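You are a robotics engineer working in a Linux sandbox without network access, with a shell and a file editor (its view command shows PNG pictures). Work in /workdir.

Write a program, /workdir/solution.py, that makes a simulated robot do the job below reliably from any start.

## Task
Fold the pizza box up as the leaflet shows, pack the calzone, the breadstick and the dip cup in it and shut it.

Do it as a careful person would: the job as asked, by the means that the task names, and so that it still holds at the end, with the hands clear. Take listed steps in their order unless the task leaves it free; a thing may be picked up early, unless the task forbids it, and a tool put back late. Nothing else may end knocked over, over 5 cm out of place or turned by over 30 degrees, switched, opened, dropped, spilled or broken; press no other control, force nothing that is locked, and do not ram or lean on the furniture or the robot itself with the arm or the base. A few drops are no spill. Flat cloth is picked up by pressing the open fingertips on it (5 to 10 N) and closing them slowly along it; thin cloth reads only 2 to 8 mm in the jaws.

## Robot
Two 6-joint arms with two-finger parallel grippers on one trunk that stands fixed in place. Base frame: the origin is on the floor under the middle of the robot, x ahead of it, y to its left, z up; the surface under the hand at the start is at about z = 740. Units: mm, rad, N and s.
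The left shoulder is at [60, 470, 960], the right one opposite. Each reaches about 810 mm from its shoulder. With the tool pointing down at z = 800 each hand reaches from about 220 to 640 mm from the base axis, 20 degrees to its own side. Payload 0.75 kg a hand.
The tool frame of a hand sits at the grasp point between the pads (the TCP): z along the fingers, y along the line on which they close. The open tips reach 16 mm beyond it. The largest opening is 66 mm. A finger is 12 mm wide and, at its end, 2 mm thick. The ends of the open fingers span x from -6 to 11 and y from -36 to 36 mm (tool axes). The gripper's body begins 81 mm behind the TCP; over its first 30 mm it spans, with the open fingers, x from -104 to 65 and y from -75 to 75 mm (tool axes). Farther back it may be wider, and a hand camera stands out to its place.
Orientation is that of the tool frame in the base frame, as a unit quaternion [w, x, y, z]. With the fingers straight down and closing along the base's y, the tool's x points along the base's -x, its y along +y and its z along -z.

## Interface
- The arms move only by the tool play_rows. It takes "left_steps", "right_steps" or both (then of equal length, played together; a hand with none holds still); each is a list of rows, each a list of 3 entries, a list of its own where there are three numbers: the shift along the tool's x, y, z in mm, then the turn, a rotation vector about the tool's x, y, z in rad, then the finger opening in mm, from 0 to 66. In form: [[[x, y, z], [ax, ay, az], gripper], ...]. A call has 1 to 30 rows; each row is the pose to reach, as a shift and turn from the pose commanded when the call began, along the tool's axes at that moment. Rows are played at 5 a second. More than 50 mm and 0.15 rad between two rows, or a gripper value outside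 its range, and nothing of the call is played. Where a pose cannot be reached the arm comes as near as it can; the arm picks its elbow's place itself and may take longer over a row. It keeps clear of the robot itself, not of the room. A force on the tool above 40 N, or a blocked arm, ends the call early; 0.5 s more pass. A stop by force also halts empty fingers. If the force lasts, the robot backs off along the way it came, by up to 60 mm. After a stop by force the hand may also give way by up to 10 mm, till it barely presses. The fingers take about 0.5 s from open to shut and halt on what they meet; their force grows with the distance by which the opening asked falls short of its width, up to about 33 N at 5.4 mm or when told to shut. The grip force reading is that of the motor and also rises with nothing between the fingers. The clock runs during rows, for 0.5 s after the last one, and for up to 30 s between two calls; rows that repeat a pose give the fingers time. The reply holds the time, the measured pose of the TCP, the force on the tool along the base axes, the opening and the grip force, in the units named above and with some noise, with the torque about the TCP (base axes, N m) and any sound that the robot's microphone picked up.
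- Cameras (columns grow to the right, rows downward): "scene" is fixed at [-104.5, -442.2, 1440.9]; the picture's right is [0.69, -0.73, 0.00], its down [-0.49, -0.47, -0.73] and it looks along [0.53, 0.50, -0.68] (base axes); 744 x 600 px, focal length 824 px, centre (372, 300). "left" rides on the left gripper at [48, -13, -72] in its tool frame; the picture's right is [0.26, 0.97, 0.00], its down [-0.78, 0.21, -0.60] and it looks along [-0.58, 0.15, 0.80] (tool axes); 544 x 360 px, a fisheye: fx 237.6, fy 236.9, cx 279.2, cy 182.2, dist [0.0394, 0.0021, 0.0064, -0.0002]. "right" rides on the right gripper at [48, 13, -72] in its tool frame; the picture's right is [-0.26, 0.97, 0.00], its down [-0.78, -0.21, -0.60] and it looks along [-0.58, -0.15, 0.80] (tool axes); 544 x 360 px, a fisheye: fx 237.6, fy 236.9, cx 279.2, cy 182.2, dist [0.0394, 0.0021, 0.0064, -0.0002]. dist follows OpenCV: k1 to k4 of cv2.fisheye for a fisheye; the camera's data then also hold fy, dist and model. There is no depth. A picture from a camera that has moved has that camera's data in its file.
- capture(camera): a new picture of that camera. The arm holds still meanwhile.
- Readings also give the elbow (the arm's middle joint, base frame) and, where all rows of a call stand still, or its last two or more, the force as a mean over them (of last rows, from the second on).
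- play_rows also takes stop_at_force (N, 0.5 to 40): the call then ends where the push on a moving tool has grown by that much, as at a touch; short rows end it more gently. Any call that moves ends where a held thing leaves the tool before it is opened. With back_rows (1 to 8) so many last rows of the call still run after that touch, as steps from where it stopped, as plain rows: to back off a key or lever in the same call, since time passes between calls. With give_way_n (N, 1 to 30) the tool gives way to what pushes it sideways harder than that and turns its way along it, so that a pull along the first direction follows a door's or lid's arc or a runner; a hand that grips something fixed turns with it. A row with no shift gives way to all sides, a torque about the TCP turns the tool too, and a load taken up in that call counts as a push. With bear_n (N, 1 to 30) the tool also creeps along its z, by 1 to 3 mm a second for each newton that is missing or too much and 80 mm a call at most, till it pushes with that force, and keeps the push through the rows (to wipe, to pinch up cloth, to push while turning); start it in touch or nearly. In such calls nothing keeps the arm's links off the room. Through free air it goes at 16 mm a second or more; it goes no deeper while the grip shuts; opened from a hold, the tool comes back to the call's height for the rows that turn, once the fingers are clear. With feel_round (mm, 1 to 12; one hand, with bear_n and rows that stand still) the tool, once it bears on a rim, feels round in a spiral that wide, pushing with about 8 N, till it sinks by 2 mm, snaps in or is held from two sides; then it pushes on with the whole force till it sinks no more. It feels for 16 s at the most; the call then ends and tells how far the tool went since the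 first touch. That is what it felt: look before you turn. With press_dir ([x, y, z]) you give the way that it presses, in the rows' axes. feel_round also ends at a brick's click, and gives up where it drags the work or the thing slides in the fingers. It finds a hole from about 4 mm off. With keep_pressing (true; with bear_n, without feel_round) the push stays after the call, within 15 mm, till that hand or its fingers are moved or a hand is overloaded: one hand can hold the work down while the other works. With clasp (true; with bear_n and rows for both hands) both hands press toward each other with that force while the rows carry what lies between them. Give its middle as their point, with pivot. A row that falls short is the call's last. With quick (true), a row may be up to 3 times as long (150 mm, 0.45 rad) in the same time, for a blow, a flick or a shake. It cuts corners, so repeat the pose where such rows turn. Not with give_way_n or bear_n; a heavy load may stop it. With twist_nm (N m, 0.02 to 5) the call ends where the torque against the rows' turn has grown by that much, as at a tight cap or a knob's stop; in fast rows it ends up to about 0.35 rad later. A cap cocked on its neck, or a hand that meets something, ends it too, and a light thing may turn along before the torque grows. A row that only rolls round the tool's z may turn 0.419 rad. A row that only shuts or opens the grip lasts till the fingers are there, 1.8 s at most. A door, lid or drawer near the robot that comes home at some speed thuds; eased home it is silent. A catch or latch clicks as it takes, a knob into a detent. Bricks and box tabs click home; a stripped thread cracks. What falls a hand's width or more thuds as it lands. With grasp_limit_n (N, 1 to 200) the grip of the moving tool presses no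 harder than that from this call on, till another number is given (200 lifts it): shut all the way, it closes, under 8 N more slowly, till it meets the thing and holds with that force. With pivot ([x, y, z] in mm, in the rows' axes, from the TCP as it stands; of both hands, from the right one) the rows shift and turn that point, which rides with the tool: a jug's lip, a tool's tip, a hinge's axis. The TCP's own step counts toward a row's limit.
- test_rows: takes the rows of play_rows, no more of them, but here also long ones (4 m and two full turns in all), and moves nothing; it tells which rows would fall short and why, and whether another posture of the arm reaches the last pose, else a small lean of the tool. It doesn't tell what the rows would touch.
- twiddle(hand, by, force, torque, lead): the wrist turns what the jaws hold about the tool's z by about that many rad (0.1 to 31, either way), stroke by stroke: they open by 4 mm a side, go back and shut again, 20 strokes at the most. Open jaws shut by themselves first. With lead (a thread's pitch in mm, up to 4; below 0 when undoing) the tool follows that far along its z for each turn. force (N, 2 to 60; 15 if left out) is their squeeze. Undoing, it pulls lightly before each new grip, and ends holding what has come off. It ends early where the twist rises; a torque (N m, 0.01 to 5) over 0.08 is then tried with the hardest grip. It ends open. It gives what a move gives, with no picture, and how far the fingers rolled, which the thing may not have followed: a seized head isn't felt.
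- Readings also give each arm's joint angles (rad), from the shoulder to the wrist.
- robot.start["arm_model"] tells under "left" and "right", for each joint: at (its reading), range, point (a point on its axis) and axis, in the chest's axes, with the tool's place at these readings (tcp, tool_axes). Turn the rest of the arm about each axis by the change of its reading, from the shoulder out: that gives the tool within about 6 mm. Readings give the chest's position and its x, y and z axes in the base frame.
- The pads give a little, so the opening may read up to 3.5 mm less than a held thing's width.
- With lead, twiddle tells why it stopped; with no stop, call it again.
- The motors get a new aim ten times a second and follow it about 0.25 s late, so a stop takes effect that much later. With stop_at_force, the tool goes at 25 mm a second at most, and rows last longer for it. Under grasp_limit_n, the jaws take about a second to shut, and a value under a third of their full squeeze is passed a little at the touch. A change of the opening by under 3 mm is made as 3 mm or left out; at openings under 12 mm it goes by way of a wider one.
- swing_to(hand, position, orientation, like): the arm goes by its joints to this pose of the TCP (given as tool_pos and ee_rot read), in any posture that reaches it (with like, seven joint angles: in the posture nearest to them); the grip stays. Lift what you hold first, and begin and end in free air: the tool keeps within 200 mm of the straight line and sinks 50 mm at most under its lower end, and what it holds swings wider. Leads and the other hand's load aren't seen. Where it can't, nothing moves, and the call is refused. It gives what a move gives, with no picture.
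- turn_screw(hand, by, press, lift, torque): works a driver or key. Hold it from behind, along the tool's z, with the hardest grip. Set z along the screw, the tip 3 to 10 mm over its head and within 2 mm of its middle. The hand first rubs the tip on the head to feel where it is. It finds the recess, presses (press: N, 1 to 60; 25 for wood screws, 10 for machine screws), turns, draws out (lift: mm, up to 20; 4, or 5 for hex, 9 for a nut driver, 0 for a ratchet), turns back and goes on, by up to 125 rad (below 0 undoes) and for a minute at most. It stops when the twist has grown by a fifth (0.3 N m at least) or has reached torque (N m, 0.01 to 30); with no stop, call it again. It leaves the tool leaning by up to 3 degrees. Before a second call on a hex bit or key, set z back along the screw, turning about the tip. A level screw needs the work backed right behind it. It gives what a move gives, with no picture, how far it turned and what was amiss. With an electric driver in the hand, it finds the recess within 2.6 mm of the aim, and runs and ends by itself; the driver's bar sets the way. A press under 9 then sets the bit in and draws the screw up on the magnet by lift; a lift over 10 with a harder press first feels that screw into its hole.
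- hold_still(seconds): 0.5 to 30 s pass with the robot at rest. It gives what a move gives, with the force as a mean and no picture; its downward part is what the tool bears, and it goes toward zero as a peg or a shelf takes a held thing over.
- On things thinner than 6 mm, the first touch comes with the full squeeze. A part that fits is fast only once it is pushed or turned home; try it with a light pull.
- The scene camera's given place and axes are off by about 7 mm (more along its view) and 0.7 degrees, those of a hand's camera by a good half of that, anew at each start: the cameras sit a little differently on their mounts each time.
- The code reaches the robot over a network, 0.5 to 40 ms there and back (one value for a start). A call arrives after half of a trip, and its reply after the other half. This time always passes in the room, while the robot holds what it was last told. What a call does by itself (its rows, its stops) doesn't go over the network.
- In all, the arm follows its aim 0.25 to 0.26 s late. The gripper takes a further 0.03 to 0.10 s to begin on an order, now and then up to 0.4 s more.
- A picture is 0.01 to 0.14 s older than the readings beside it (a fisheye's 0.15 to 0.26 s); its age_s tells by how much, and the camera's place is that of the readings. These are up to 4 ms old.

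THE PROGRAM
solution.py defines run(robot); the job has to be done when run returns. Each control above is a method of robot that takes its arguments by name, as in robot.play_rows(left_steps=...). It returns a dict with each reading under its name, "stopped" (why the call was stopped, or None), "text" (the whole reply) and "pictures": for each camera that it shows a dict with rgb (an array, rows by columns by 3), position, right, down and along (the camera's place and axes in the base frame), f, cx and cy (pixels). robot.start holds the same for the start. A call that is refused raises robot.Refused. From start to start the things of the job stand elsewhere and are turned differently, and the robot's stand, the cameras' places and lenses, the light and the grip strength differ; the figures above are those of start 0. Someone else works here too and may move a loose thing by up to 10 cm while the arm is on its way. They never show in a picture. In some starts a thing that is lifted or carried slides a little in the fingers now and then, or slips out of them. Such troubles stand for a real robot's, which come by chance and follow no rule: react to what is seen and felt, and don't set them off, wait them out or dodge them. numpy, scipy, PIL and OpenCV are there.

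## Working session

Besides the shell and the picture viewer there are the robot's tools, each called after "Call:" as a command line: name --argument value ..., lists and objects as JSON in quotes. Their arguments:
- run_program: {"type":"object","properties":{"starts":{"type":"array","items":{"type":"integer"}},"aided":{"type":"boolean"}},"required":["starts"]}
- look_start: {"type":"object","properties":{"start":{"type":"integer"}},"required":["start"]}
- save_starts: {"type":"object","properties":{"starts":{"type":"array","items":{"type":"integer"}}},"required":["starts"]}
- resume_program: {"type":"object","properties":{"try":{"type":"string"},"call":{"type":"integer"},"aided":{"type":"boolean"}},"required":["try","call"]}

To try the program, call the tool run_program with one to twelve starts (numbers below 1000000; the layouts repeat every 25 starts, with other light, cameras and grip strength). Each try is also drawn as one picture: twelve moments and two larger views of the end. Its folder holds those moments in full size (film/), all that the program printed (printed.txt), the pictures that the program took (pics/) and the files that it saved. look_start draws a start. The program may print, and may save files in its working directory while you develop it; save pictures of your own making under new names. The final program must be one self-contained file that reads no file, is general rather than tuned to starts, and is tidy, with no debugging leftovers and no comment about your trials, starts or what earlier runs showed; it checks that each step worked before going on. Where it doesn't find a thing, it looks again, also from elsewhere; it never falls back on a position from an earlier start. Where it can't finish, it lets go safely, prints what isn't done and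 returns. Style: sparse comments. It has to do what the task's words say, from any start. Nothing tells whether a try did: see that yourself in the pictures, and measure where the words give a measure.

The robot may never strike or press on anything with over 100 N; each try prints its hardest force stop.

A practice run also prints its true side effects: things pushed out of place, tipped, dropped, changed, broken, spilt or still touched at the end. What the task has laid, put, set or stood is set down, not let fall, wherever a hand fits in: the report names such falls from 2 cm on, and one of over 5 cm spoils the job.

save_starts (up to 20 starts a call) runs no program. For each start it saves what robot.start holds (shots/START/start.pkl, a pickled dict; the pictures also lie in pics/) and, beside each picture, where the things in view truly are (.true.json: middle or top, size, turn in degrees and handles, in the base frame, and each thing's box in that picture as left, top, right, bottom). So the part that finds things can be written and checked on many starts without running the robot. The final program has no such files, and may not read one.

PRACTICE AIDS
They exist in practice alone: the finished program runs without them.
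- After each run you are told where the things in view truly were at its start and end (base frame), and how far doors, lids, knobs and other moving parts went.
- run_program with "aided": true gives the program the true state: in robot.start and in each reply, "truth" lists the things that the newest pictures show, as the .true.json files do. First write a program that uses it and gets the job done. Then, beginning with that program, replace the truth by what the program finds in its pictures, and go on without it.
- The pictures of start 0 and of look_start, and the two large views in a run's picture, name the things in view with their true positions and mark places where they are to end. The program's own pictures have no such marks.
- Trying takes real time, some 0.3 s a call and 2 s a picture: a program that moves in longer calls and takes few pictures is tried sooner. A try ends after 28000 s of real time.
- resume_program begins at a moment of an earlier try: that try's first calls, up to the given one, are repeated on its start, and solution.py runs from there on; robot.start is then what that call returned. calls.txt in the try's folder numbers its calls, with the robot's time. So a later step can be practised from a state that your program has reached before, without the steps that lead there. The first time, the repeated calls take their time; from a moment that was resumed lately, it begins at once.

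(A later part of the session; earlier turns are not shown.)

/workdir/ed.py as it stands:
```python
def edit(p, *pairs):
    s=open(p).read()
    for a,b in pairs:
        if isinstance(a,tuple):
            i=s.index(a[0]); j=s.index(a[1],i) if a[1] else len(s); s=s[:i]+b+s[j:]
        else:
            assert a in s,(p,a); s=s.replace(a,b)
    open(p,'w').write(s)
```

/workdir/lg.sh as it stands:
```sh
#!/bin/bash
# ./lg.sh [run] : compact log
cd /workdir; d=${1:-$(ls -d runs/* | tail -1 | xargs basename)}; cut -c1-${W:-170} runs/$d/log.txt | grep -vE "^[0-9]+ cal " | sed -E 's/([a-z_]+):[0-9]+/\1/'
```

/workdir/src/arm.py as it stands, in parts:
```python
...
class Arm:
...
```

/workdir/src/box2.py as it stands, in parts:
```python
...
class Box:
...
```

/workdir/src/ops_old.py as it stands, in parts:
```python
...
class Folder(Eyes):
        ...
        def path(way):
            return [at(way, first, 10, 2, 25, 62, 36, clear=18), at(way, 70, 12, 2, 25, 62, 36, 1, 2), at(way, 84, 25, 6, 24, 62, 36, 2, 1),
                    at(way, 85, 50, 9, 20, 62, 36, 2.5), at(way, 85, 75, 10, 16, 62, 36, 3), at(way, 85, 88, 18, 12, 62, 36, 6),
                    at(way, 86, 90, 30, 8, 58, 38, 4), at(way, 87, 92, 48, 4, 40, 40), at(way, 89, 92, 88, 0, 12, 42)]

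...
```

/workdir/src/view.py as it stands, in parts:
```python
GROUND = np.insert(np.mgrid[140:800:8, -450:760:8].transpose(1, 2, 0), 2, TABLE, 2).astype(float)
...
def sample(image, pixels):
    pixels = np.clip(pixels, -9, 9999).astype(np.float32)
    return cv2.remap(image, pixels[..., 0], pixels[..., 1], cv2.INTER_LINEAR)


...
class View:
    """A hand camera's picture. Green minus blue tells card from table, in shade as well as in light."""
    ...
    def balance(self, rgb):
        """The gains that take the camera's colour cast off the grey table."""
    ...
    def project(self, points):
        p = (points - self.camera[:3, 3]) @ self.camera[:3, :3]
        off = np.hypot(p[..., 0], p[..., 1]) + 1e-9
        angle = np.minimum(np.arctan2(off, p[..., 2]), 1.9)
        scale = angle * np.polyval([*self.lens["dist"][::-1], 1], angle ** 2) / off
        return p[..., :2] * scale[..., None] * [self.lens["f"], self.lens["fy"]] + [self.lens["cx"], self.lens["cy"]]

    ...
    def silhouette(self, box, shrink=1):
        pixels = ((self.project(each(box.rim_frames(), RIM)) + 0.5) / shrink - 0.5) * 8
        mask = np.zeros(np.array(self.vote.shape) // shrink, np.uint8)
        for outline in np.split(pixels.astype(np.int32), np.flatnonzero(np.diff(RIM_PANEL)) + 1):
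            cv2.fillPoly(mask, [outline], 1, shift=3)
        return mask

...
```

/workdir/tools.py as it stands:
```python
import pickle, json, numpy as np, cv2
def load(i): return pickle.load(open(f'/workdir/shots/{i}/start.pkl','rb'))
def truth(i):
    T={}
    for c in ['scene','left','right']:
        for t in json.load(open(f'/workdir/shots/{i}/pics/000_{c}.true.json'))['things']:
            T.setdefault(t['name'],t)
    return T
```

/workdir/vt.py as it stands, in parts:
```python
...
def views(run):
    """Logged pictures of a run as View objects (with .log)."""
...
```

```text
truly, at the start (base frame, mm): pizza box middle [398.0, 120.0, 741.0], turned 6.0 degrees; calzone middle [407.0, -257.0, 761.0], turned -42.0 degrees; pizza box inside top [398.0, 122.0, 743.0], turned 6.0 degrees; breadstick middle [471.0, -201.0, 760.0], turned -55.0 degrees; dip cup middle [531.0, -148.0, 762.0], turned -39.0 degrees; pizza box left side middle [287.0, 109.0, 741.0], turned to 0.0 degrees (shut 90.0, open 0.0); pizza box left front ear middle [298.0, -8.0, 741.0], turned to -0.0 degrees (shut 90.0, open 0.0); pizza box front wall middle [409.0, 3.0, 741.0], turned to -0.0 degrees (shut 90.0, open 0.0); pizza box inner wall middle [415.0, -54.0, 741.0], turned to 0.0 degrees (shut 90.0, open 0.0); serving board middle [471.0, -201.0, 745.0], turned -49.0 degrees; pizza box wall top middle [412.0, -26.0, 741.0], turned to -0.0 degrees (shut 90.0, open 0.0); pizza box left back ear middle [275.0, 225.0, 741.0], turned to 0.0 degrees (shut 90.0, open 0.0); pizza box back wall middle [387.0, 237.0, 741.0], turned to -0.0 degrees (shut 90.0, open 0.0); pizza box right side middle [510.0, 131.0, 741.0], turned to 0.0 degrees (shut 90.0, open 0.0); pizza box right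 front ear middle [521.0, 14.0, 741.0], turned to -0.0 degrees (shut 90.0, open 0.0); pizza box left lid wing middle [274.0, 342.0, 741.0], turned to 0.0 degrees (shut 90.0, open 0.0)
truly, at the end (base frame, mm): pizza box middle [398.0, 120.0, 741.0], turned 6.0 degrees; calzone middle [407.0, -257.0, 761.0], turned -42.0 degrees; pizza box inside top [398.0, 122.0, 743.0], turned 6.0 degrees; breadstick middle [471.0, -201.0, 760.0], turned -55.0 degrees; dip cup middle [531.0, -148.0, 762.0], turned -39.0 degrees; pizza box lid flap middle [366.0, 455.0, 741.0], turned to 0.0 degrees (shut 90.0, open 0.0); pizza box lid middle [376.0, 348.0, 741.0], turned to 0.0 degrees (shut 90.0, open 0.0); pizza box left lid wing middle [274.0, 342.0, 741.0], turned to 0.0 degrees (shut 90.0, open 0.0); pizza box right lid wing middle [477.0, 361.0, 741.0], turned to 0.0 degrees (shut 90.0, open 0.0); pizza box back wall middle [387.0, 237.0, 741.0], turned to -0.0 degrees (shut 90.0, open 0.0); pizza box left back ear middle [275.0, 225.0, 741.0], turned to 0.0 degrees (shut 90.0, open 0.0); pizza box right back ear middle [498.0, 247.0, 741.0], turned to 0.0 degrees (shut 90.0, open 0.0); serving board middle [471.0, -201.0, 745.0], turned -49.0 degrees; pizza box left side middle [287.0, 109.0, 741.0], turned to 0.0 degrees (shut 90.0, open 0.0); pizza box right side middle [510.0, 131.0, 741.0], turned to 0.0 degrees (shut 90.0, open 0.0); pizza box inner wall middle [415.0, -54.0, 741.0], turned to 0.0 degrees (shut 90.0, open 0.0)
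truly, parts that move: pizza box left side turns from 90 (shut) to 0 (open) degrees: 0 at the start, 0 to 0 on the way, 0 at the end; pizza box left front ear turns from 90 (shut) to 0 (open) degrees: -0 at the start, -0 to -0 on the way, -0 at the end; pizza box front wall turns from 90 (shut) to 0 (open) degrees: -0 at the start, -0 to -0 on the way, -0 at the end; pizza box inner wall turns from 90 (shut) to 0 (open) degrees: 0 at the start, 0 to 0 on the way, 0 at the end; pizza box wall top turns from 90 (shut) to 0 (open) degrees: -0 at the start, -0 to -0 on the way, -0 at the end; pizza box left back ear turns from 90 (shut) to 0 (open) degrees: 0 at the start, 0 to 0 on the way, 0 at the end; pizza box back wall turns from 90 (shut) to 0 (open) degrees: -0 at the start, -0 to -0 on the way, -0 at the end; pizza box right side turns from 90 (shut) to 0 (open) degrees: 0 at the start, 0 to 0 on the way, 0 at the end
STUCK in finding the box the flat box is not found
734 calls 2057 s @=398,120,6 cal=[407,-257,761,-42,0] bre=[471,-201,760,-55,0] dip=[531,-148,762,-39,0] ser=[471,-201,745,-49,0]

start 221: the program ran to its end; ended at 1565 s after 683 calls; force stops 0; side effects: none; picture: runs/094_start221/film.png
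truly, at the start (base frame, mm): pizza box middle [436.0, 244.0, 741.0], turned -33.0 degrees; calzone middle [571.0, -77.0, 761.0], turned 101.0 degrees; pizza box inside top [437.0, 246.0, 743.0], turned -33.0 degrees; breadstick middle [486.0, -83.0, 760.0], turned 88.0 degrees; dip cup middle [407.0, -88.0, 762.0], turned 104.0 degrees; pizza box left side middle [342.0, 306.0, 741.0], turned to 0.0 degrees (shut 90.0, open 0.0); pizza box left back ear middle [406.0, 403.0, 741.0], turned to 0.0 degrees (shut 90.0, open 0.0); pizza box back wall middle [500.0, 342.0, 741.0], turned to -0.0 degrees (shut 90.0, open 0.0); pizza box left front ear middle [277.0, 208.0, 741.0], turned to -0.0 degrees (shut 90.0, open 0.0); pizza box front wall middle [371.0, 146.0, 741.0], turned to -0.0 degrees (shut 90.0, open 0.0); pizza box right side middle [529.0, 183.0, 741.0], turned to 0.0 degrees (shut 90.0, open 0.0); pizza box left lid wing middle [478.0, 495.0, 741.0], turned to 0.0 degrees (shut 90.0, open 0.0); pizza box wall top middle [355.0, 122.0, 741.0], turned to -0.0 degrees (shut 90.0, open 0.0); pizza box right back ear middle [593.0, 280.0, 741.0], turned to 0.0 degrees (shut 90.0, open 0.0); pizza box lid middle [562.0, 436.0, 741.0], turned to 0.0 degrees (shut 90.0, open 0.0); pizza box inner wall middle [340.0, 98.0, 741.0], turned to 0.0 degrees (shut 90.0, open 0.0)
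truly, at the end (base frame, mm): pizza box back wall middle [377.0, 180.0, 767.0], turned to 87.5 degrees (shut 90.0, open 0.0); pizza box right back ear middle [435.0, 179.0, 767.0], turned to 89.4 degrees (shut 90.0, open 0.0); pizza box lid middle [381.0, 94.0, 792.0], turned to 92.7 degrees (shut 90.0, open 0.0); pizza box left lid wing middle [299.0, 87.0, 772.0], turned to 89.2 degrees (shut 90.0, open 0.0); pizza box left side middle [295.0, 83.0, 767.0], turned to 89.3 degrees (shut 90.0, open 0.0); pizza box right lid wing middle [464.0, 95.0, 772.0], turned to 87.9 degrees (shut 90.0, open 0.0); pizza box right side middle [468.0, 92.0, 767.0], turned to 89.3 degrees (shut 90.0, open 0.0); serving board middle [486.0, -83.0, 745.0], turned 94.0 degrees
truly, parts that move: pizza box left side turns from 90 (shut) to 0 (open) degrees: 0 at the start, 0 to 163.4 on the way, 89.3 at the end; pizza box left back ear turns from 90 (shut) to 0 (open) degrees: 0 at the start, -78.8 to 149.4 on the way, 89.4 at the end; pizza box back wall turns from 90 (shut) to 0 (open) degrees: -0 at the start, -1.2 to 90.5 on the way, 87.5 at the end; pizza box left front ear turns from 90 (shut) to 0 (open) degrees: -0 at the start, -78.8 to 150.1 on the way, 89.6 at the end; pizza box front wall turns from 90 (shut) to 0 (open) degrees: -0 at the start, -4.1 to 90.5 on the way, 89.4 at the end; pizza box right side turns from 90 (shut) to 0 (open) degrees: 0 at the start, 0 to 162.9 on the way, 89.3 at the end; pizza box left lid wing turns from 90 (shut) to 0 (open) degrees: 0 at the start, 0 to 172 on the way, 89.2 at the end; pizza box wall top turns from 90 (shut) to 0 (open) degrees: -0 at the start, -0.2 to 96.6 on the way, 90.7 at the end
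cal 14 misfit 2.9 d=[-4,2] -1  edge 272.0
!! 265 roll the inner wall over the right arm finds no way to roll the inner wall over
!! 370 fold the far wing the finger slid off the edge
!! 389 fold the far wing the finger slid off the edge
!! 408 fold the far wing the finger slid off the edge
!! 464 fold the flap the finger slid off the edge
ALL DONE
683 calls 1742 s @=382,87,3 fr=89 to=91 in=88 ba=88 li=93 fl=87 ns=89 nfe=90 nbe=89 nw=89 fs=89 ffe=90 fbe=89 fw=88 cal=[352,62,754,92,0] bre=[424,95,753,93,0] dip=[353,135,756,49,0] ser=[486,-83,745,94,0]

start 222: the program ran to its end; ended at 1266 s after 553 calls; force stops 0; side effects: none; picture: runs/094_start222/film.png
truly, at the start (base frame, mm): pizza box middle [489.0, 179.0, 741.0], turned 12.0 degrees; calzone middle [532.0, -199.0, 761.0], turned -77.0 degrees; pizza box inside top [488.0, 181.0, 743.0], turned 12.0 degrees; breadstick middle [616.0, -189.0, 760.0], turned -90.0 degrees; dip cup middle [695.0, -181.0, 762.0], turned -74.0 degrees; pizza box left side middle [379.0, 156.0, 741.0], turned to 0.0 degrees (shut 90.0, open 0.0); pizza box left front ear middle [403.0, 41.0, 741.0], turned to -0.0 degrees (shut 90.0, open 0.0); pizza box left back ear middle [355.0, 270.0, 741.0], turned to 0.0 degrees (shut 90.0, open 0.0); pizza box front wall middle [513.0, 64.0, 741.0], turned to -0.0 degrees (shut 90.0, open 0.0); pizza box wall top middle [518.0, 36.0, 741.0], turned to -0.0 degrees (shut 90.0, open 0.0); pizza box inner wall middle [524.0, 8.0, 741.0], turned to 0.0 degrees (shut 90.0, open 0.0); pizza box back wall middle [465.0, 294.0, 741.0], turned to -0.0 degrees (shut 90.0, open 0.0); pizza box left lid wing middle [341.0, 386.0, 741.0], turned to 0.0 degrees (shut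 90.0, open 0.0); pizza box right side middle [598.0, 202.0, 741.0], turned to 0.0 degrees (shut 90.0, open 0.0); pizza box right front ear middle [622.0, 87.0, 741.0], turned to -0.0 degrees (shut 90.0, open 0.0); pizza box lid middle [442.0, 403.0, 741.0], turned to 0.0 degrees (shut 90.0, open 0.0)
truly, at the end (base frame, mm): pizza box inside top [435.0, 35.0, 743.0], turned 1.0 degrees; scrap tray middle [470.0, 710.0, 751.0], turned -90.0 degrees; pizza box back wall middle [433.0, 126.0, 767.0], turned to 87.6 degrees (shut 90.0, open 0.0); pizza box wall top middle [437.0, -55.0, 793.0], turned to 89.0 degrees (shut 90.0, open 0.0); serving board middle [616.0, -190.0, 745.0], turned -84.0 degrees; pizza box lid middle [435.0, 41.0, 789.0], turned to 94.3 degrees (shut 90.0, open 0.0); pizza box front wall middle [437.0, -58.0, 767.0], turned to 89.4 degrees (shut 90.0, open 0.0)
truly, parts that move: pizza box left side turns from 90 (shut) to 0 (open) degrees: 0 at the start, 0 to 161.9 on the way, 89.6 at the end; pizza box left front ear turns from 90 (shut) to 0 (open) degrees: -0 at the start, -74.7 to 151 on the way, 89.6 at the end; pizza box left back ear turns from 90 (shut) to 0 (open) degrees: 0 at the start, -75 to 150.2 on the way, 89.5 at the end; pizza box front wall turns from 90 (shut) to 0 (open) degrees: -0 at the start, -9.9 to 90.5 on the way, 89.4 at the end; pizza box wall top turns from 90 (shut) to 0 (open) degrees: -0 at the start, -0.3 to 96.9 on the way, 89 at the end; pizza box inner wall turns from 90 (shut) to 0 (open) degrees: 0 at the start, 0 to 110.3 on the way, 90.2 at the end; pizza box back wall turns from 90 (shut) to 0 (open) degrees: -0 at the start, -1.9 to 90.5 on the way, 87.6 at the end; pizza box left lid wing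 turns from 90 (shut) to 0 (open) degrees: 0 at the start, 0 to 172 on the way, 89.1 at the end
cal 14 misfit 3.6 d=[5,4] 0  edge 336.0
ALL DONE
553 calls 1508 s @=435,34,1 fr=89 to=89 in=90 ba=88 li=94 fl=85 ns=90 nfe=90 nbe=90 nw=89 fs=90 ffe=90 fbe=90 fw=89 cal=[406,10,754,-88,0] bre=[474,38,753,-88,0] dip=[409,83,756,-4,0] ser=[616,-190,745,-84,0]
```

```bash
cd /workdir; W=170 ./lg.sh 094_start203 | sed -n '1,6p'; W=170 ./lg.sh 094_start203 | awk '/== fold the far side call/{c++} c>=2' | cut -c1-150 | head -120
```

```text
###### 0 finding the box call 0
left [-1.7, -0.4, 0.4, -0.7, 2.7, 2.4] [-5.2, 2.3, 1.7] [-0.5, -0.0, -0.0]
right [-0.7, 0.3, -0.7, 5.8, -2.9, 3.4] [-3.0, 2.7, -7.7] [0.2, -0.1, -0.0]
edge 280.0
38 food dip d=[4.1, 7.1, 0.0] h=86 m0.01 cal d=[92.4, 261.1, -7.0] h=35 m0.11 bre d=[3.8, 5.7, 0.0] h=1 m0.04
###### 1 the side walls call 38
== fold the far side call 146 t 432
148 glance l 5/6 s0 d=[-4,8] 1 
  149 sweep L e[0,1,0] F[1,0,2] w0.0/0 
  150 sweep L e[0,5,-4] F[15,-1,9] w0.0/0 @=391,326,-2 nbe=-36 fs=140 ffe=-6 fbe=-6
  151 sweep L e[1,5,-2] F[12,-1,24] w0.0/0 @=390,327,-2 fs=145 ffe=-16 fbe=-17
  152 sweep L e[2,5,-1] F[8,0,26] w0.0/0 fs=148 ffe=-25 fbe=-25
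  153 sweep L e[1,5,0] F[9,1,28] w0.0/0 fs=150 ffe=-32 fbe=-33
  154 sweep L e[1,5,0] F[7,0,28] w0.0/0 fs=153 ffe=-42 fbe=-42
  155 sweep L e[1,5,-2] F[8,1,28] w0.0/0 fs=158 ffe=-59 fbe=-59
  156 sweep L e[1,5,-1] F[7,1,30] w0.0/0 fs=162 ffe=-76 fbe=-76
  157 sweep L e[0,2,-1] F[2,0,-5] w0.0/0 fs=93 ffe=-37 fbe=-37
161 inspect l 194/201 s0 d=[-3,8] 1 fs=93/93 ffe=-38/-37 fbe=-37/-37
###### 2 the ears call 161
== fold the near back ear call 161 t 494
!! NoWay the left arm finds no way to turn the near back ear in
  162 back_off R e[0,4,5] F[-4,-5,6] w16.4/0 @=390,326,-2
  163 back_off R e[0,2,0] F[6,9,-5] w16.6/0 @=389,323,-2
== carry to [405. 335.] left near side call 163
  plan grip the near side [-10, 0, 1]
165 glance l 30/31 s0 d=[-3,8] 1 
  166 take_wall L e[0,0,0] F[2,0,4] w25.7/0 
  167 take_card L e[-1,0,-1] F[-1,1,9] w2.0/25 @=388,323,-2 ns=91
  168 carry L e[-2,-1,-1] F[-7,2,5] w2.0/25 @=407,326,-1 ns=90
  169 carry L e[-1,0,-1] F[0,-1,-5] w23.9/0 
171 inspect l 129/131 s0 d=[-4,8] 1 
175 inspect l 275/282 s0 d=[-3,8] 1 nbe=-36/-36
== fold the near back ear call 175 t 525
  plan turn the near back ear in [-1, 0]
  plan hold the box [(-55, -175)]
177 glance r 62/72 s0 d=[-3,8] 1 
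  178 hold R e[0,-1,0] F[-7,-11,4] w5.0/0 
  179 hold R e[1,0,0] F[-1,-4,21] w5.0/0 
181 glance l 19/22 s0 d=[-4,8] 1 
  182 turn_ear L e[-1,0,1] F[2,0,4] w25.9/0 
  183 take_card L e[0,0,0] F[2,1,2] w2.0/25 nbe=-37
  185 turn_ear L e[-2,-1,-1] F[-8,0,2] w2.0/25 @=404,328,0 fr=-1 to=1 in=1 nbe=87
  186 turn_ear L e[-1,1,-1] F[0,0,-6] w16.0/0 to=0 nbe=84
188 inspect l 121/121 s0 d=[-5,8] 1 nbe=85/84
== fold the far back ear call 188 t 567
190 glance l 35/36 s0 d=[-5,8] 1 
  191 turn_ear L e[0,0,-1] F[1,1,4] w26.3/0 in=0
  192 take_card L e[0,0,-2] F[-2,0,2] w2.0/25 @=403,328,0 fs=92 fbe=-38
  194 turn_ear L e[1,-1,-1] F[11,-1,-4] w2.0/25 @=404,328,0 in=1 fs=90 fbe=86
  195 turn_ear L e[1,0,-1] F[-1,0,-5] w15.8/0 in=0 fbe=83
197 inspect l 109/109 s0 d=[-4,7] 1 fbe=85/83
== fold the near front ear call 197 t 603
  plan turn the near front ear in [1, 0]
  198 let_go R e[0,1,0] F[6,11,-5] w5.0/0 
  plan hold the box [(0, -170)]
200 glance r 55/60 s0 d=[-4,8] 1 
  201 hold R e[0,-2,0] F[-7,-10,5] w5.0/0 
  202 hold R e[0,-2,-2] F[-5,-7,23] w2.5/0 
204 glance l 35/40 s1 d=[-4,5] 1 
  205 turn_ear L e[-1,0,-1] F[1,-1,4] w26.5/0 
  206 take_card L e[-1,-1,-3] F[-1,0,1] w2.0/25 ns=89 nfe=-38
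  208 turn_ear L e[1,2,0] F[-5,6,1] w2.0/25 @=401,329,0 in=1 ns=84 nfe=86
  209 turn_ear L e[-1,-1,-1] F[1,0,-6] w15.8/0 in=0 nfe=84
211 inspect l 86/91 s0 d=[-4,7] 2 nfe=85/84
== fold the far front ear call 211 t 644
213 glance l 35/38 s1 d=[-2,7] 1 
  214 turn_ear L e[0,0,-1] F[1,0,3] w25.9/0 
  215 take_card L e[-1,0,-1] F[0,0,2] w2.0/26 
  217 turn_ear L e[0,-1,-1] F[-4,2,2] w2.0/25 @=405,329,0 fr=-2 to=1 in=1 fs=89 ffe=85
  218 turn_ear L e[0,-1,-3] F[1,1,-5] w15.8/0 to=0 ffe=83
220 inspect l 92/101 s0 d=[-5,6] 1 ffe=85/83
###### 3 the front wall call 220
== fold the front call 220 t 679
  221 let_go R e[0,1,1] F[7,11,-7] w5.2/0 @=394,293,-1 tilt11 fr=1 to=1 ba=3 li=3
!! NoWay the right arm finds no way to raise the front wall
  222 back_off R e[0,0,-1] F[-1,0,-4] w19.3/0 @=392,288,-1 tilt10 fr=2
  223 back_off R e[0,1,-1] F[6,8,-5] w19.3/0 @=367,193,-1 tilt21 fr=-1 to=-2 in=-3 fbe=82
227 inspect l 38/211 s10 d=[-4,149] -1 fr=-5/-1 to=-5/-2 in=-3/-3 fs=82/89
227 inspect l 83/191 s1 d=[-25,7] -3 fr=0/-1 to=0/-2 in=0/-3
229 inspect l 41/228 s23 d=[0,158] -1 fr=-2/-1 to=-5/-2 in=-4/-3 fs=80/89
229 inspect l 85/218 s0 d=[-31,-1] -3 fr=0/-1 to=0/-2 in=0/-3
231 inspect l 16/237 s23 d=[11,145] -2 fr=0/-1 to=0/-3 in=0/-3 fs=81/89
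231 inspect l 87/237 s0 d=[-21,-1] -1 fr=0/-1 to=0/-3 in=0/-3
233 inspect l 15/255 s12 d=[18,150] -3 fr=92/-1 to=4/-3 in=1/-3
233 inspect l 110/262 s1 d=[-21,-4] -0 fr=50/-1 to=-5/-3 in=-4/-3 ns=75/84
!! withdraw the box is not recognised
  ODD {'heard': 'thud'}
237 inspect l 0/108 s90 d=[223,649] -173 
237 inspect l 0/108 s90 d=[223,649] -173 
239 inspect l 0/135 s99 d=[223,649] -173 
239 inspect l 18/43 s0 d=[580,607] -351 
241 inspect l 0/121 s98 d=[223,649] -173 
241 inspect l 11/134 s38 d=[473,605] -223 
243 inspect l 0/114 s94 d=[223,649] -173 
243 inspect l 18/106 s1 d=[-407,575] -29 fs=79/90
245 inspect l 0/89 s96 d=[223,649] -173 
245 inspect l 0/89 s96 d=[223,649] -173 
!! withdraw the box is not recognised
249 inspect l 0/107 s90 d=[223,649] -173 
249 inspect l 0/107 s90 d=[223,649] -173 
251 inspect l 0/137 s99 d=[223,649] -173 
251 inspect l 18/43 s0 d=[579,608] -351 
253 inspect l 0/117 s98 d=[223,649] -173 
253 inspect l 0/117 s98 d=[223,649] -173 
255 inspect l 0/114 s92 d=[223,649] -173 
255 inspect l 10/23 s0 d=[545,908] -166 
257 inspect l 0/90 s88 d=[223,649] -173 
257 inspect l 14/48 s0 d=[787,642] -125 
!! withdraw the box is not recognised
STUCK the box is not recognised
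```

```bash
cd /workdir; head -40 runs/094_start219/log.txt | cut -c1-150; ls runs/094_start219/pics | head -20; cat mont.py
```

```text
###### 0 finding the box call 0
5 cal l 84 1 misfit 0.1 d=[18,-2] 6 
7 cal l 76 2 misfit 0.7 d=[4,6] 0 
9 cal l 124 3 misfit 0.8 d=[3,6] 0 
11 cal l 79 4 misfit 1.0 d=[4,6] 0 
13 cal l 94 5 misfit 2.0 d=[5,6] 1 
16 cal l 83 6 misfit 2.1 d=[5,6] 0 
18 cal l 59 7 misfit 2.3 d=[4,6] 0 
53 cal l 81 1 misfit 0.1 d=[16,-2] 6 
55 cal l 68 2 misfit 0.8 d=[2,6] 0 
57 cal l 117 3 misfit 0.8 d=[3,6] -0 
59 cal l 81 4 misfit 1.1 d=[3,6] -0 
61 cal l 95 5 misfit 1.4 d=[4,6] 0 
64 cal l 83 6 misfit 1.4 d=[4,6] 0 
66 cal l 60 7 misfit 1.7 d=[4,6] 0 
101 cal l 79 1 misfit 0.1 d=[16,-2] 6 
103 cal l 65 2 misfit 1.2 d=[9,2] 3 
105 cal l 123 3 misfit 1.7 d=[5,5] 1 
107 cal l 78 4 misfit 1.9 d=[3,6] 0 
109 cal l 94 5 misfit 1.9 d=[4,6] 0 
112 cal l 83 6 misfit 1.9 d=[4,6] 0 
114 cal l 60 7 misfit 1.8 d=[4,6] 0 
149 cal l 79 1 misfit 0.1 d=[15,-1] 6 
151 cal l 72 2 misfit 0.7 d=[2,5] 1 
153 cal l 121 3 misfit 0.8 d=[3,6] 0 
155 cal l 80 4 misfit 0.8 d=[3,6] 0 
157 cal l 95 5 misfit 1.8 d=[4,6] 0 
160 cal l 83 6 misfit 1.9 d=[4,6] 0 
162 cal l 60 7 misfit 2.0 d=[4,6] 0 
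197 cal l 80 1 misfit 0.1 d=[15,-2] 6 
199 cal l 68 2 misfit 0.9 d=[1,5] 1 
201 cal l 119 3 misfit 1.0 d=[2,6] -0 
203 cal l 83 4 misfit 1.3 d=[3,6] -0 
205 cal l 95 5 misfit 1.8 d=[4,6] 0 
208 cal l 83 6 misfit 1.9 d=[4,6] 0 
210 cal l 59 7 misfit 2.1 d=[4,6] 0 
!! withdraw the flat box is not found
  243 back_off:1616 R e[0,0,0] F[-8,-8,0] w66.0/0 
  244 back_off:1621 R e[0,0,1] F[0,1,-5] w66.0/0 
249 cal l 84 1 misfit 0.1 d=[14,-3] 6 
000_left.json
000_left.png
000_right.json
000_right.png
000_scene.json
000_scene.png
006_left.json
006_left.png
009_left.json
009_left.png
012_left.json
012_left.png
015_left.json
015_left.png
017_left.json
017_left.png
021_left.json
021_left.png
024_left.json
024_left.png
import sys
from PIL import Image
def mont(files,out='v/a.png',cols=2,scale=1.5,gain=1.0,gamma=1.0):
    ims=[Image.open(f).convert('RGB') for f in files]
    w=max(i.width for i in ims); h=max(i.height for i in ims)
    w=int(w*scale);h=int(h*scale)
    rows=(len(ims)+cols-1)//cols
    W=Image.new('RGB',(w*cols,h*rows))
    for j,i in enumerate(ims):
        W.paste(i.resize((int(i.width*scale),int(i.height*scale)),Image.LANCZOS),((j%cols)*w,(j//cols)*h))
    W.point(lambda v:min(255,int(255*(v*gain/255)**gamma))).save(out)
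if __name__=='__main__':
    a=sys.argv[1:]; k={}
    fs=[]
    for x in a:
        if '=' in x:
            n,v=x.split('='); k[n]=v if n=='out' else (int(v) if n=='cols' else float(v))
        else: fs.append(x)
    mont(fs,**k)
```

```bash
cd /workdir; python3 mont.py $(ls runs/094_start219/pics/*_left.png | sed -n 2,3p) $(ls runs/094_start219/pics/*_right.png | sed -n 2,5p) cols=2 scale=1.2; cat ev.py | head -60; cat vt.py | head -40
```

```text
"""Replay logged inspections: python3 ev.py <run glob> -> caches cases; then evaluates track()."""
import sys,glob,pickle,os
from vt import *
exec(open("/workdir/src/eyes.py").read())
from multiprocessing import Pool
def cases(run):
    vs=views(run); seen=None; out=[]
    for i,v in enumerate(vs):
        for call,creases,shift,yaw in v.log['tracks'][:1]:
            if v.log['where'].startswith('inspect'):
                if any(s>10 for s in creases.values()): out.append((vs[i-1:i+1],creases,shift,yaw,seen))
                seen=v.true
    return out
def work(run):
    R=[]
    for vs,creases,shift,yaw,seen in cases(run):
        v=vs[-1]; e=Eyes.__new__(Eyes); e.box=v.box; e.seen=seen; e.fixed=v.log['fixed']
        t=time.time(); f=e.track(vs,creases,shift,yaw)
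        for n,s in creases.items():
            if s>10: R.append((run,v.log['call'],n,v.box.angles[n],f.box.angles[n],v.true.angles[n],f.share,time.time()-t))
    return R
if __name__=='__main__':
    cv2.setNumThreads(1)
    runs=[os.path.basename(d) for g in sys.argv[1:] for d in sorted(glob.glob('runs/'+g))]
    R=sum(Pool(2).map(work,runs,1),[])
    err=np.array([r[4]-r[5] for r in R])
    print(len(R),'rms',np.sqrt(np.mean(np.clip(err,-10,10)**2)).round(2),'>6:',(abs(err)>6).sum(),'>10:',(abs(err)>10).sum(),'t',np.mean([r[7] for r in R]).round(2))
    for r in R:
        if abs(r[4]-r[5])>10: print(r[0],r[1],r[2],'prior %.0f got %.0f true %.0f share %.2f'%r[3:7])
"""Offline vision helpers."""
from tools import *
import time
for f in ("kin2","box2","arm","view"): exec(open(f"/workdir/src/{f}.py").read())
np.set_printoptions(suppress=True,precision=1,linewidth=200)
def draw(v,box,extra=None):
    im=(255*(v.lens['rgb']/255)**.8).astype(np.uint8).copy()
    im[v.clear==0]=im[v.clear==0]//2+np.array([0,0,60],np.uint8)
    flat,seen,normal,shown,found=v.edges(box,3)
    px=v.project(each(box.rim_frames(),flat))
    for p,s,f in zip(px,shown,found):
        if abs(p).max()<2000: cv2.circle(im,tuple((p*16).astype(int)),20 if s else 8,(0,255,0) if f else (255,0,0) if s else (0,0,255),-1,16,4)
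    if extra: cv2.putText(im,extra,(5,350),0,.5,(255,255,255))
    return im
def sheet(ims,cols=3,path='/workdir/v/a.png'):
    ims=list(ims)+[ims[0]*0]*(-len(ims)%cols)
    cv2.imwrite(path,np.vstack([np.hstack(ims[k:k+cols]) for k in range(0,len(ims),cols)])[...,::-1])
def views(run):
    """Logged pictures of a run as View objects (with .log)."""
    i=int(run.split('start')[-1])%25; d=load(i); out=[]; bal={}
    with open(f'/workdir/runs/{run}/views.pkl','rb') as f:
        while True:
            try: e=pickle.load(f)
            except EOFError: break
            if 'track' in e: out[-1].log['tracks'].append(e['track']); continue
            arms={}
            for h,s in e['arms'].items():
                a=arms[h]=Arm(d,h); a.q,a.raw,a.width,a.offset,a.mount=s['q'],s['raw'],s['width'],s['offset'],s['mount']; a.balance=bal.get(h)
            v=View(e['lens']|{'rgb':cv2.imdecode(e['lens']['rgb'],1)},arms[e['hand']],arms['left' if e['hand']=='right' else 'right'])
            bal[e['hand']]=v.arm.balance; v.log=e; v.box=Box(*e['box']); v.true=Box(*e['true']); out.append(v)
    return out
```

View /workdir/v/a.png

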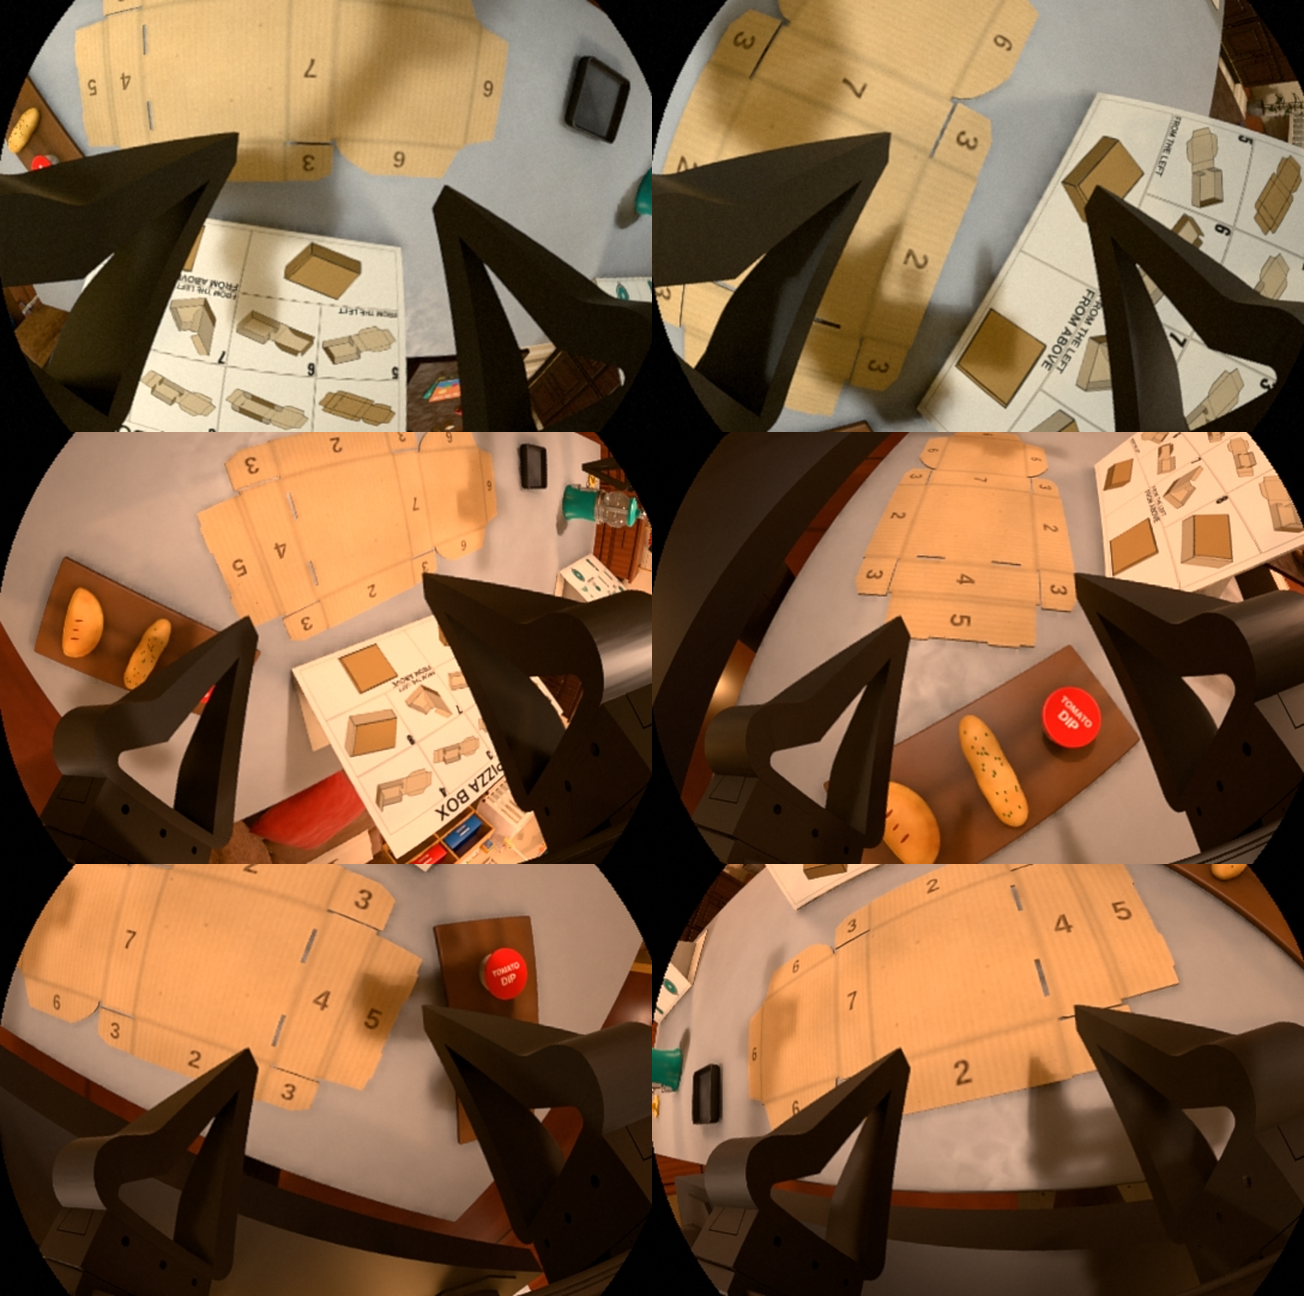

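```bash
cd /workdir; cat > t8.py <<'E'
from vt import *
import sys,glob,os
def first(run,n=40):
    i=int(run.split('start')[-1])%25; d=load(i); out=[]
    with open(f'/workdir/runs/{run}/views.pkl','rb') as f:
        while len(out)<n:
            try: e=pickle.load(f)
            except EOFError: break
            if 'track' not in e: out.append(e)
    return d,out
def make(d,e,bal=None):
    arms={}
    for h,s in e['arms'].items():
        a=arms[h]=Arm(d,h); a.q,a.raw,a.width,a.offset,a.mount=s['q'],s['raw'],s['width'],s['offset'],s['mount']; a.balance=bal
    v=View(e['lens']|{'rgb':cv2.imdecode(e['lens']['rgb'],1)},arms[e['hand']],arms['left' if e['hand']=='right' else 'right'])
    v.log=e; v.box=Box(*e['box']); v.true=Box(*e['true']); return v
if __name__=='__main__':
  for run in [os.path.basename(r) for g in sys.argv[1:] for r in sorted(glob.glob('runs/'+g))]:
    d,es=first(run,16); line=run
    for hand in ('left','right'):
        e=[e for e in es if e['hand']==hand]
        if not e: continue
        v=make(d,e[0]); rgb=v.lens['rgb'].astype(np.float32)
        sil=v.silhouette(v.true); card=(cv2.erode(sil,np.ones((25,25),np.uint8))>0)&(v.open>0)
        ring=(cv2.dilate(sil,np.ones((61,61),np.uint8))>0)&~(cv2.dilate(sil,np.ones((35,35),np.uint8))>0)&(v.open>0)
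        t=np.median(rgb[ring],0); c=np.median(rgb[card],0)
        line+=f" | {hand[0]} t{t.astype(int).tolist()} {t.min()/t.max():.2f} c{c.astype(int).tolist()} bal {None if v.arm.balance is None else v.arm.balance.round(2).tolist().__repr__()[:0]+' '.join('%.2f'%x for x in v.arm.balance)}"
    print(line)
E
python3 t8.py '094_*' '091_*' '088_*'
```

```text
094_start200 | l t[146, 141, 135] 0.92 c[195, 157, 106] bal 0.99 1.00 0.99 | r t[142, 134, 127] 0.89 c[178, 142, 95] bal 0.99 1.00 1.00
094_start202 | l t[169, 168, 163] 0.96 c[229, 193, 135] bal 1.05 1.00 0.97 | r t[130, 126, 118] 0.91 c[184, 149, 101] bal 1.01 1.00 1.00
094_start203 | l t[192, 182, 176] 0.92 c[228, 181, 125] bal 0.98 1.00 0.98 | r t[196, 178, 166] 0.85 c[245, 189, 130] bal 0.95 1.00 1.01
094_start206 | l t[145, 138, 128] 0.88 c[189, 149, 97] bal 0.98 1.00 1.03 | r t[164, 157, 146] 0.89 c[198, 160, 106] bal 1.00 1.00 1.01
094_start209 | l t[145, 147, 144] 0.98 c[205, 174, 124] bal 1.05 1.00 0.96 | r t[178, 166, 153] 0.86 c[224, 179, 119] bal 0.99 1.00 1.03
094_start210 | l t[180, 174, 167] 0.93 c[216, 176, 122] bal 1.00 1.00 0.98 | r t[199, 183, 174] 0.87 c[249, 198, 136] bal 0.98 1.00 0.99
094_start212 | l t[140, 134, 124] 0.89 c[189, 149, 97] bal 0.98 1.00 1.03 | r t[189, 180, 171] 0.90 c[234, 187, 129] bal 0.99 1.00 1.00
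094_start213 | l t[138, 136, 128] 0.93 c[220, 182, 123] bal 1.03 1.00 0.99 | r t[155, 145, 135] 0.87 c[207, 166, 110] bal 1.00 1.00 1.00
094_start216 | l t[219, 199, 185] 0.84 c[253, 201, 135] bal 0.95 1.00 1.01 | r t[195, 179, 170] 0.87 c[241, 185, 125] bal 0.95 1.00 1.00
094_start219 | l t[163, 161, 153] 0.94 c[219, 180, 121] bal 1.01 1.00 1.01 | r t[215, 168, 138] 0.64 c[254, 175, 103] bal None
094_start221 | l t[191, 186, 174] 0.91 c[228, 185, 126] bal 1.01 1.00 1.01 | r t[254, 253, 238] 0.94 c[255, 236, 175] bal 1.03 1.00 1.01
094_start222 | l t[176, 169, 158] 0.90 c[226, 182, 123] bal 0.99 1.00 1.02 | r t[225, 209, 193] 0.86 c[236, 192, 145] bal 0.97 1.00 1.02
091_start20 | l t[149, 144, 140] 0.94 c[196, 156, 106] bal 0.99 1.00 0.98 | r t[162, 157, 153] 0.94 c[212, 170, 117] bal 1.00 1.00 0.97
091_start21 | l t[173, 169, 166] 0.96 c[203, 165, 115] bal 1.01 1.00 0.96 | r t[195, 177, 164] 0.84 c[228, 175, 120] bal 0.94 1.00 1.03
091_start23 | l t[160, 149, 143] 0.89 c[195, 152, 104] bal 0.97 1.00 0.97 | r t[167, 159, 156] 0.93 c[213, 168, 117] bal 0.99 1.00 0.96
091_start26 | l t[156, 146, 139] 0.89 c[202, 158, 109] bal 0.98 1.00 0.98 | r t[187, 180, 176] 0.94 c[240, 194, 138] bal 1.00 1.00 0.96
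091_start29 | l t[182, 176, 168] 0.92 c[236, 193, 134] bal 1.00 1.00 1.00 | r t[220, 219, 217] 0.99 c[255, 223, 167] bal 1.01 1.00 0.97
091_start30 | l t[145, 142, 138] 0.95 c[167, 135, 92] bal 1.01 1.00 0.97 | r t[164, 158, 153] 0.93 c[201, 162, 111] bal 1.01 1.00 0.97
091_start39 | l t[182, 177, 172] 0.95 c[220, 177, 123] bal 1.00 1.00 0.97 | r t[204, 194, 178] 0.87 c[255, 208, 139] bal 0.98 1.00 1.04
091_start40 | l t[159, 152, 149] 0.94 c[177, 141, 98] bal 0.99 1.00 0.97 | r t[179, 173, 170] 0.95 c[219, 179, 126] bal 1.01 1.00 0.96
091_start45 | l t[198, 193, 190] 0.96 c[253, 207, 147] bal 1.00 1.00 0.97 | r t[179, 173, 173] 0.97 c[238, 190, 137] bal 0.99 1.00 0.95
091_start49 | l t[189, 182, 171] 0.90 c[233, 187, 124] bal 1.00 1.00 1.00 | r t[193, 184, 170] 0.88 c[253, 202, 134] bal 0.98 1.00 1.02
088_start20 | l t[150, 144, 140] 0.93 c[197, 156, 106] bal 0.99 1.00 0.98 | r t[160, 155, 151] 0.94 c[212, 171, 117] bal 1.01 1.00 0.97
088_start21 | l t[173, 169, 166] 0.96 c[203, 165, 115] bal 1.02 1.00 0.96 | r t[195, 177, 163] 0.84 c[228, 175, 120] bal 0.94 1.00 1.02
088_start23 | l t[160, 149, 143] 0.89 c[195, 152, 104] bal 0.97 1.00 0.97 | r t[167, 159, 156] 0.93 c[213, 168, 117] bal 0.99 1.00 0.96
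088_start28 | l t[195, 192, 185] 0.95 c[240, 198, 139] bal 1.03 1.00 0.98 | r t[178, 168, 160] 0.90 c[232, 186, 129] bal 0.99 1.00 0.99
088_start31 | l t[169, 161, 153] 0.91 c[216, 172, 117] bal 0.97 1.00 1.01 | r t[178, 170, 168] 0.94 c[215, 176, 128] bal 1.00 1.00 0.96
088_start39 | l t[182, 177, 172] 0.95 c[220, 177, 123] bal 1.00 1.00 0.97 | r t[175, 166, 151] 0.86 c[225, 178, 118] bal 0.98 1.00 1.04
088_start45 | l t[199, 193, 191] 0.96 c[253, 207, 147] bal 1.00 1.00 0.97 | r t[180, 173, 173] 0.96 c[238, 190, 137] bal 0.99 1.00 0.95
088_start46 | l t[217, 211, 195] 0.90 c[253, 206, 137] bal 1.00 1.00 1.02 | r t[186, 183, 173] 0.93 c[219, 183, 127] bal 1.02 1.00 1.01
088_start47 | l t[185, 182, 180] 0.97 c[238, 196, 141] bal 1.01 1.00 0.97 | r t[218, 182, 162] 0.74 c[255, 190, 122] bal 0.88 1.00 1.06
088_start48 | l t[191, 187, 179] 0.94 c[231, 189, 132] bal 1.02 1.00 0.98 | r t[166, 166, 161] 0.97 c[201, 169, 119] bal 1.05 1.00 0.97
```

```bash
cd /workdir; cat > t9.py <<'E'
from t8 import *
def new(self, rgb):
    pixels = self.project(GROUND[20:52, 20:-15])
    colours = sample(rgb, pixels)[sample(self.open, pixels) > 0.99]
    colours = colours[colours.min(1) > 55]
    if len(colours) < 200: return None
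    warmth = np.log(colours[:, 0] / colours[:, 2])
    grey = colours[warmth < np.percentile(warmth, 10) + 0.25]
    if 80 < len(grey) < 0.95 * len(colours):
        grey = np.median(grey[grey[:, 1] >= np.median(grey[:, 1])], 0)
        return np.float32([1.035, 1, 0.945] * (grey[1] / grey))
rows=[]
for run in [os.path.basename(r) for g in sys.argv[1:] for r in sorted(glob.glob('runs/'+g))]:
    if not os.path.exists(f'runs/{run}/views.pkl'): continue
    d,es=first(run,16)
    for hand in ('left','right'):
        e=[e for e in es if e['hand']==hand][:5]
        if not e or e[0]['call']>30: continue
        vs=[make(d,x) for x in e]
        olds=[v.arm.balance for v in vs]; news=[new(v,cv2.GaussianBlur(v.lens['rgb'].astype(np.float32),(0,0),.7)) for v in vs]
        f=lambda b:'None' if b is None else '%.2f/%.2f'%(b[0],b[2])
        o=next((b for b in olds if b is not None),None); n=next((b for b in news if b is not None),None)
        N=np.array([b for b in news if b is not None])
        if o is None or n is None or abs(o-n).max()>0.02 or np.ptp(N,axis=0).max()>0.05: print(run,hand,'old',*map(f,olds),'new',*map(f,news))
        rows.append(1)
print(len(rows))
E
python3 t9.py '094_*' '091_*' '08[0-8]_*'
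```

```text
094_start200 right old 0.99/1.00 0.99/0.99 1.00/0.99 0.97/1.00 0.97/1.01 new 0.99/1.00 0.99/0.99 0.83/1.40 0.98/1.00 0.98/1.00
094_start213 right old 1.00/1.00 1.00/1.00 None 1.00/1.00 0.99/1.02 new 0.99/1.00 0.99/1.00 0.97/1.06 0.99/1.00 0.99/1.01
094_start219 right old None None None None None new 0.82/1.15 0.81/1.15 0.81/1.17 0.81/1.15 0.81/1.16
094_start221 right old 1.03/1.01 1.00/1.02 1.00/1.02 1.00/1.02 1.00/1.02 new 1.03/0.98 1.00/1.02 1.00/1.01 1.00/1.01 1.00/1.02
080_start15 left old 0.98/0.98 0.99/0.97 0.97/0.98 0.97/0.98 0.98/0.98 new 0.99/0.98 0.99/0.97 0.98/1.34 0.98/0.98 0.97/0.99
080_start16 left old 1.03/1.02 1.03/1.02 None 1.03/1.02 1.03/1.03 new 1.03/1.02 1.03/1.02 0.86/1.45 1.03/1.03 1.02/1.03
081_start1 left old 1.01/0.99 1.01/0.99 1.01/1.01 1.01/1.00 1.00/1.00 new 1.01/0.99 1.01/1.00 0.85/1.37 1.01/1.00 1.00/1.01
081_start10 left old 1.02/1.01 1.02/1.01 1.01/1.03 None None new 1.02/1.01 1.02/1.01 0.86/1.40 1.02/1.01 None
081_start12 left old 1.04/1.00 1.05/0.99 1.01/1.02 1.04/1.01 1.04/1.00 new 1.03/1.01 1.05/0.99 0.88/1.36 1.05/0.99 1.04/1.00
081_start16 left old 1.03/1.02 1.03/1.02 None 1.02/1.04 1.02/1.03 new 1.03/1.02 1.03/1.02 0.85/1.45 1.03/1.01 1.02/1.03
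081_start5 left old 1.02/0.98 1.03/0.97 1.02/0.98 None 1.01/0.98 new 1.02/0.98 1.02/0.97 1.02/0.98 0.85/1.34 1.01/0.98
087_start12 left old 1.05/1.00 1.05/0.99 1.04/1.01 1.04/1.00 1.04/1.00 new 1.04/1.02 1.05/0.99 1.01/1.06 1.05/0.99 1.04/1.00
087_start13 right old 0.89/1.06 None None 0.90/1.05 0.89/1.06 new 0.89/1.05 0.90/1.05 0.85/1.10 0.90/1.05 0.89/1.07
087_start17 right old 0.96/1.03 0.96/1.02 0.98/1.02 0.95/1.03 0.95/1.03 new 0.96/1.03 0.96/1.02 0.82/1.44 0.95/1.03 0.96/1.03
134
```

```bash
cd /workdir; python3 - <<'P'
from ed import edit
edit('t9.py', (('def new(self, rgb):','rows=[]'), '''def new(self, rgb):
    pixels = self.project(GROUND[20:52, 20:-15])
    colours = sample(rgb, pixels)[sample(self.open, pixels) > 0.99]
    colours = colours[colours.min(1) > 55]
    if len(colours) < 400: return None
    warmth = np.log(colours[:, 0] / colours[:, 2])
    cool, warm = np.percentile(warmth, [8, 85])
    if warm - cool > 0.42:
        grey = colours[warmth < cool + 0.25]
        grey = np.median(grey[grey[:, 1] >= np.median(grey[:, 1])], 0)
        return np.float32([1.035, 1, 0.945] * (grey[1] / grey))
'''))
P
grep -c "rows=\[\]" t9.py; python3 t9.py '094_*' '091_*' '08[0-8]_*'
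```

```text
1
094_start219 right old None None None None None new 0.82/1.15 0.81/1.15 0.81/1.16 0.81/1.15 0.81/1.16
094_start221 right old 1.03/1.01 1.00/1.02 1.00/1.02 1.00/1.02 1.00/1.02 new 1.03/0.98 1.00/1.02 1.00/1.01 1.00/1.01 1.00/1.02
080_start15 left old 0.98/0.98 0.99/0.97 0.97/0.98 0.97/0.98 0.98/0.98 new 0.99/0.98 None 0.99/1.34 0.98/0.98 None
081_start12 left old 1.04/1.00 1.05/0.99 1.01/1.02 1.04/1.01 1.04/1.00 new 1.03/1.01 1.05/0.99 1.03/1.08 1.05/0.99 1.04/1.00
134
```

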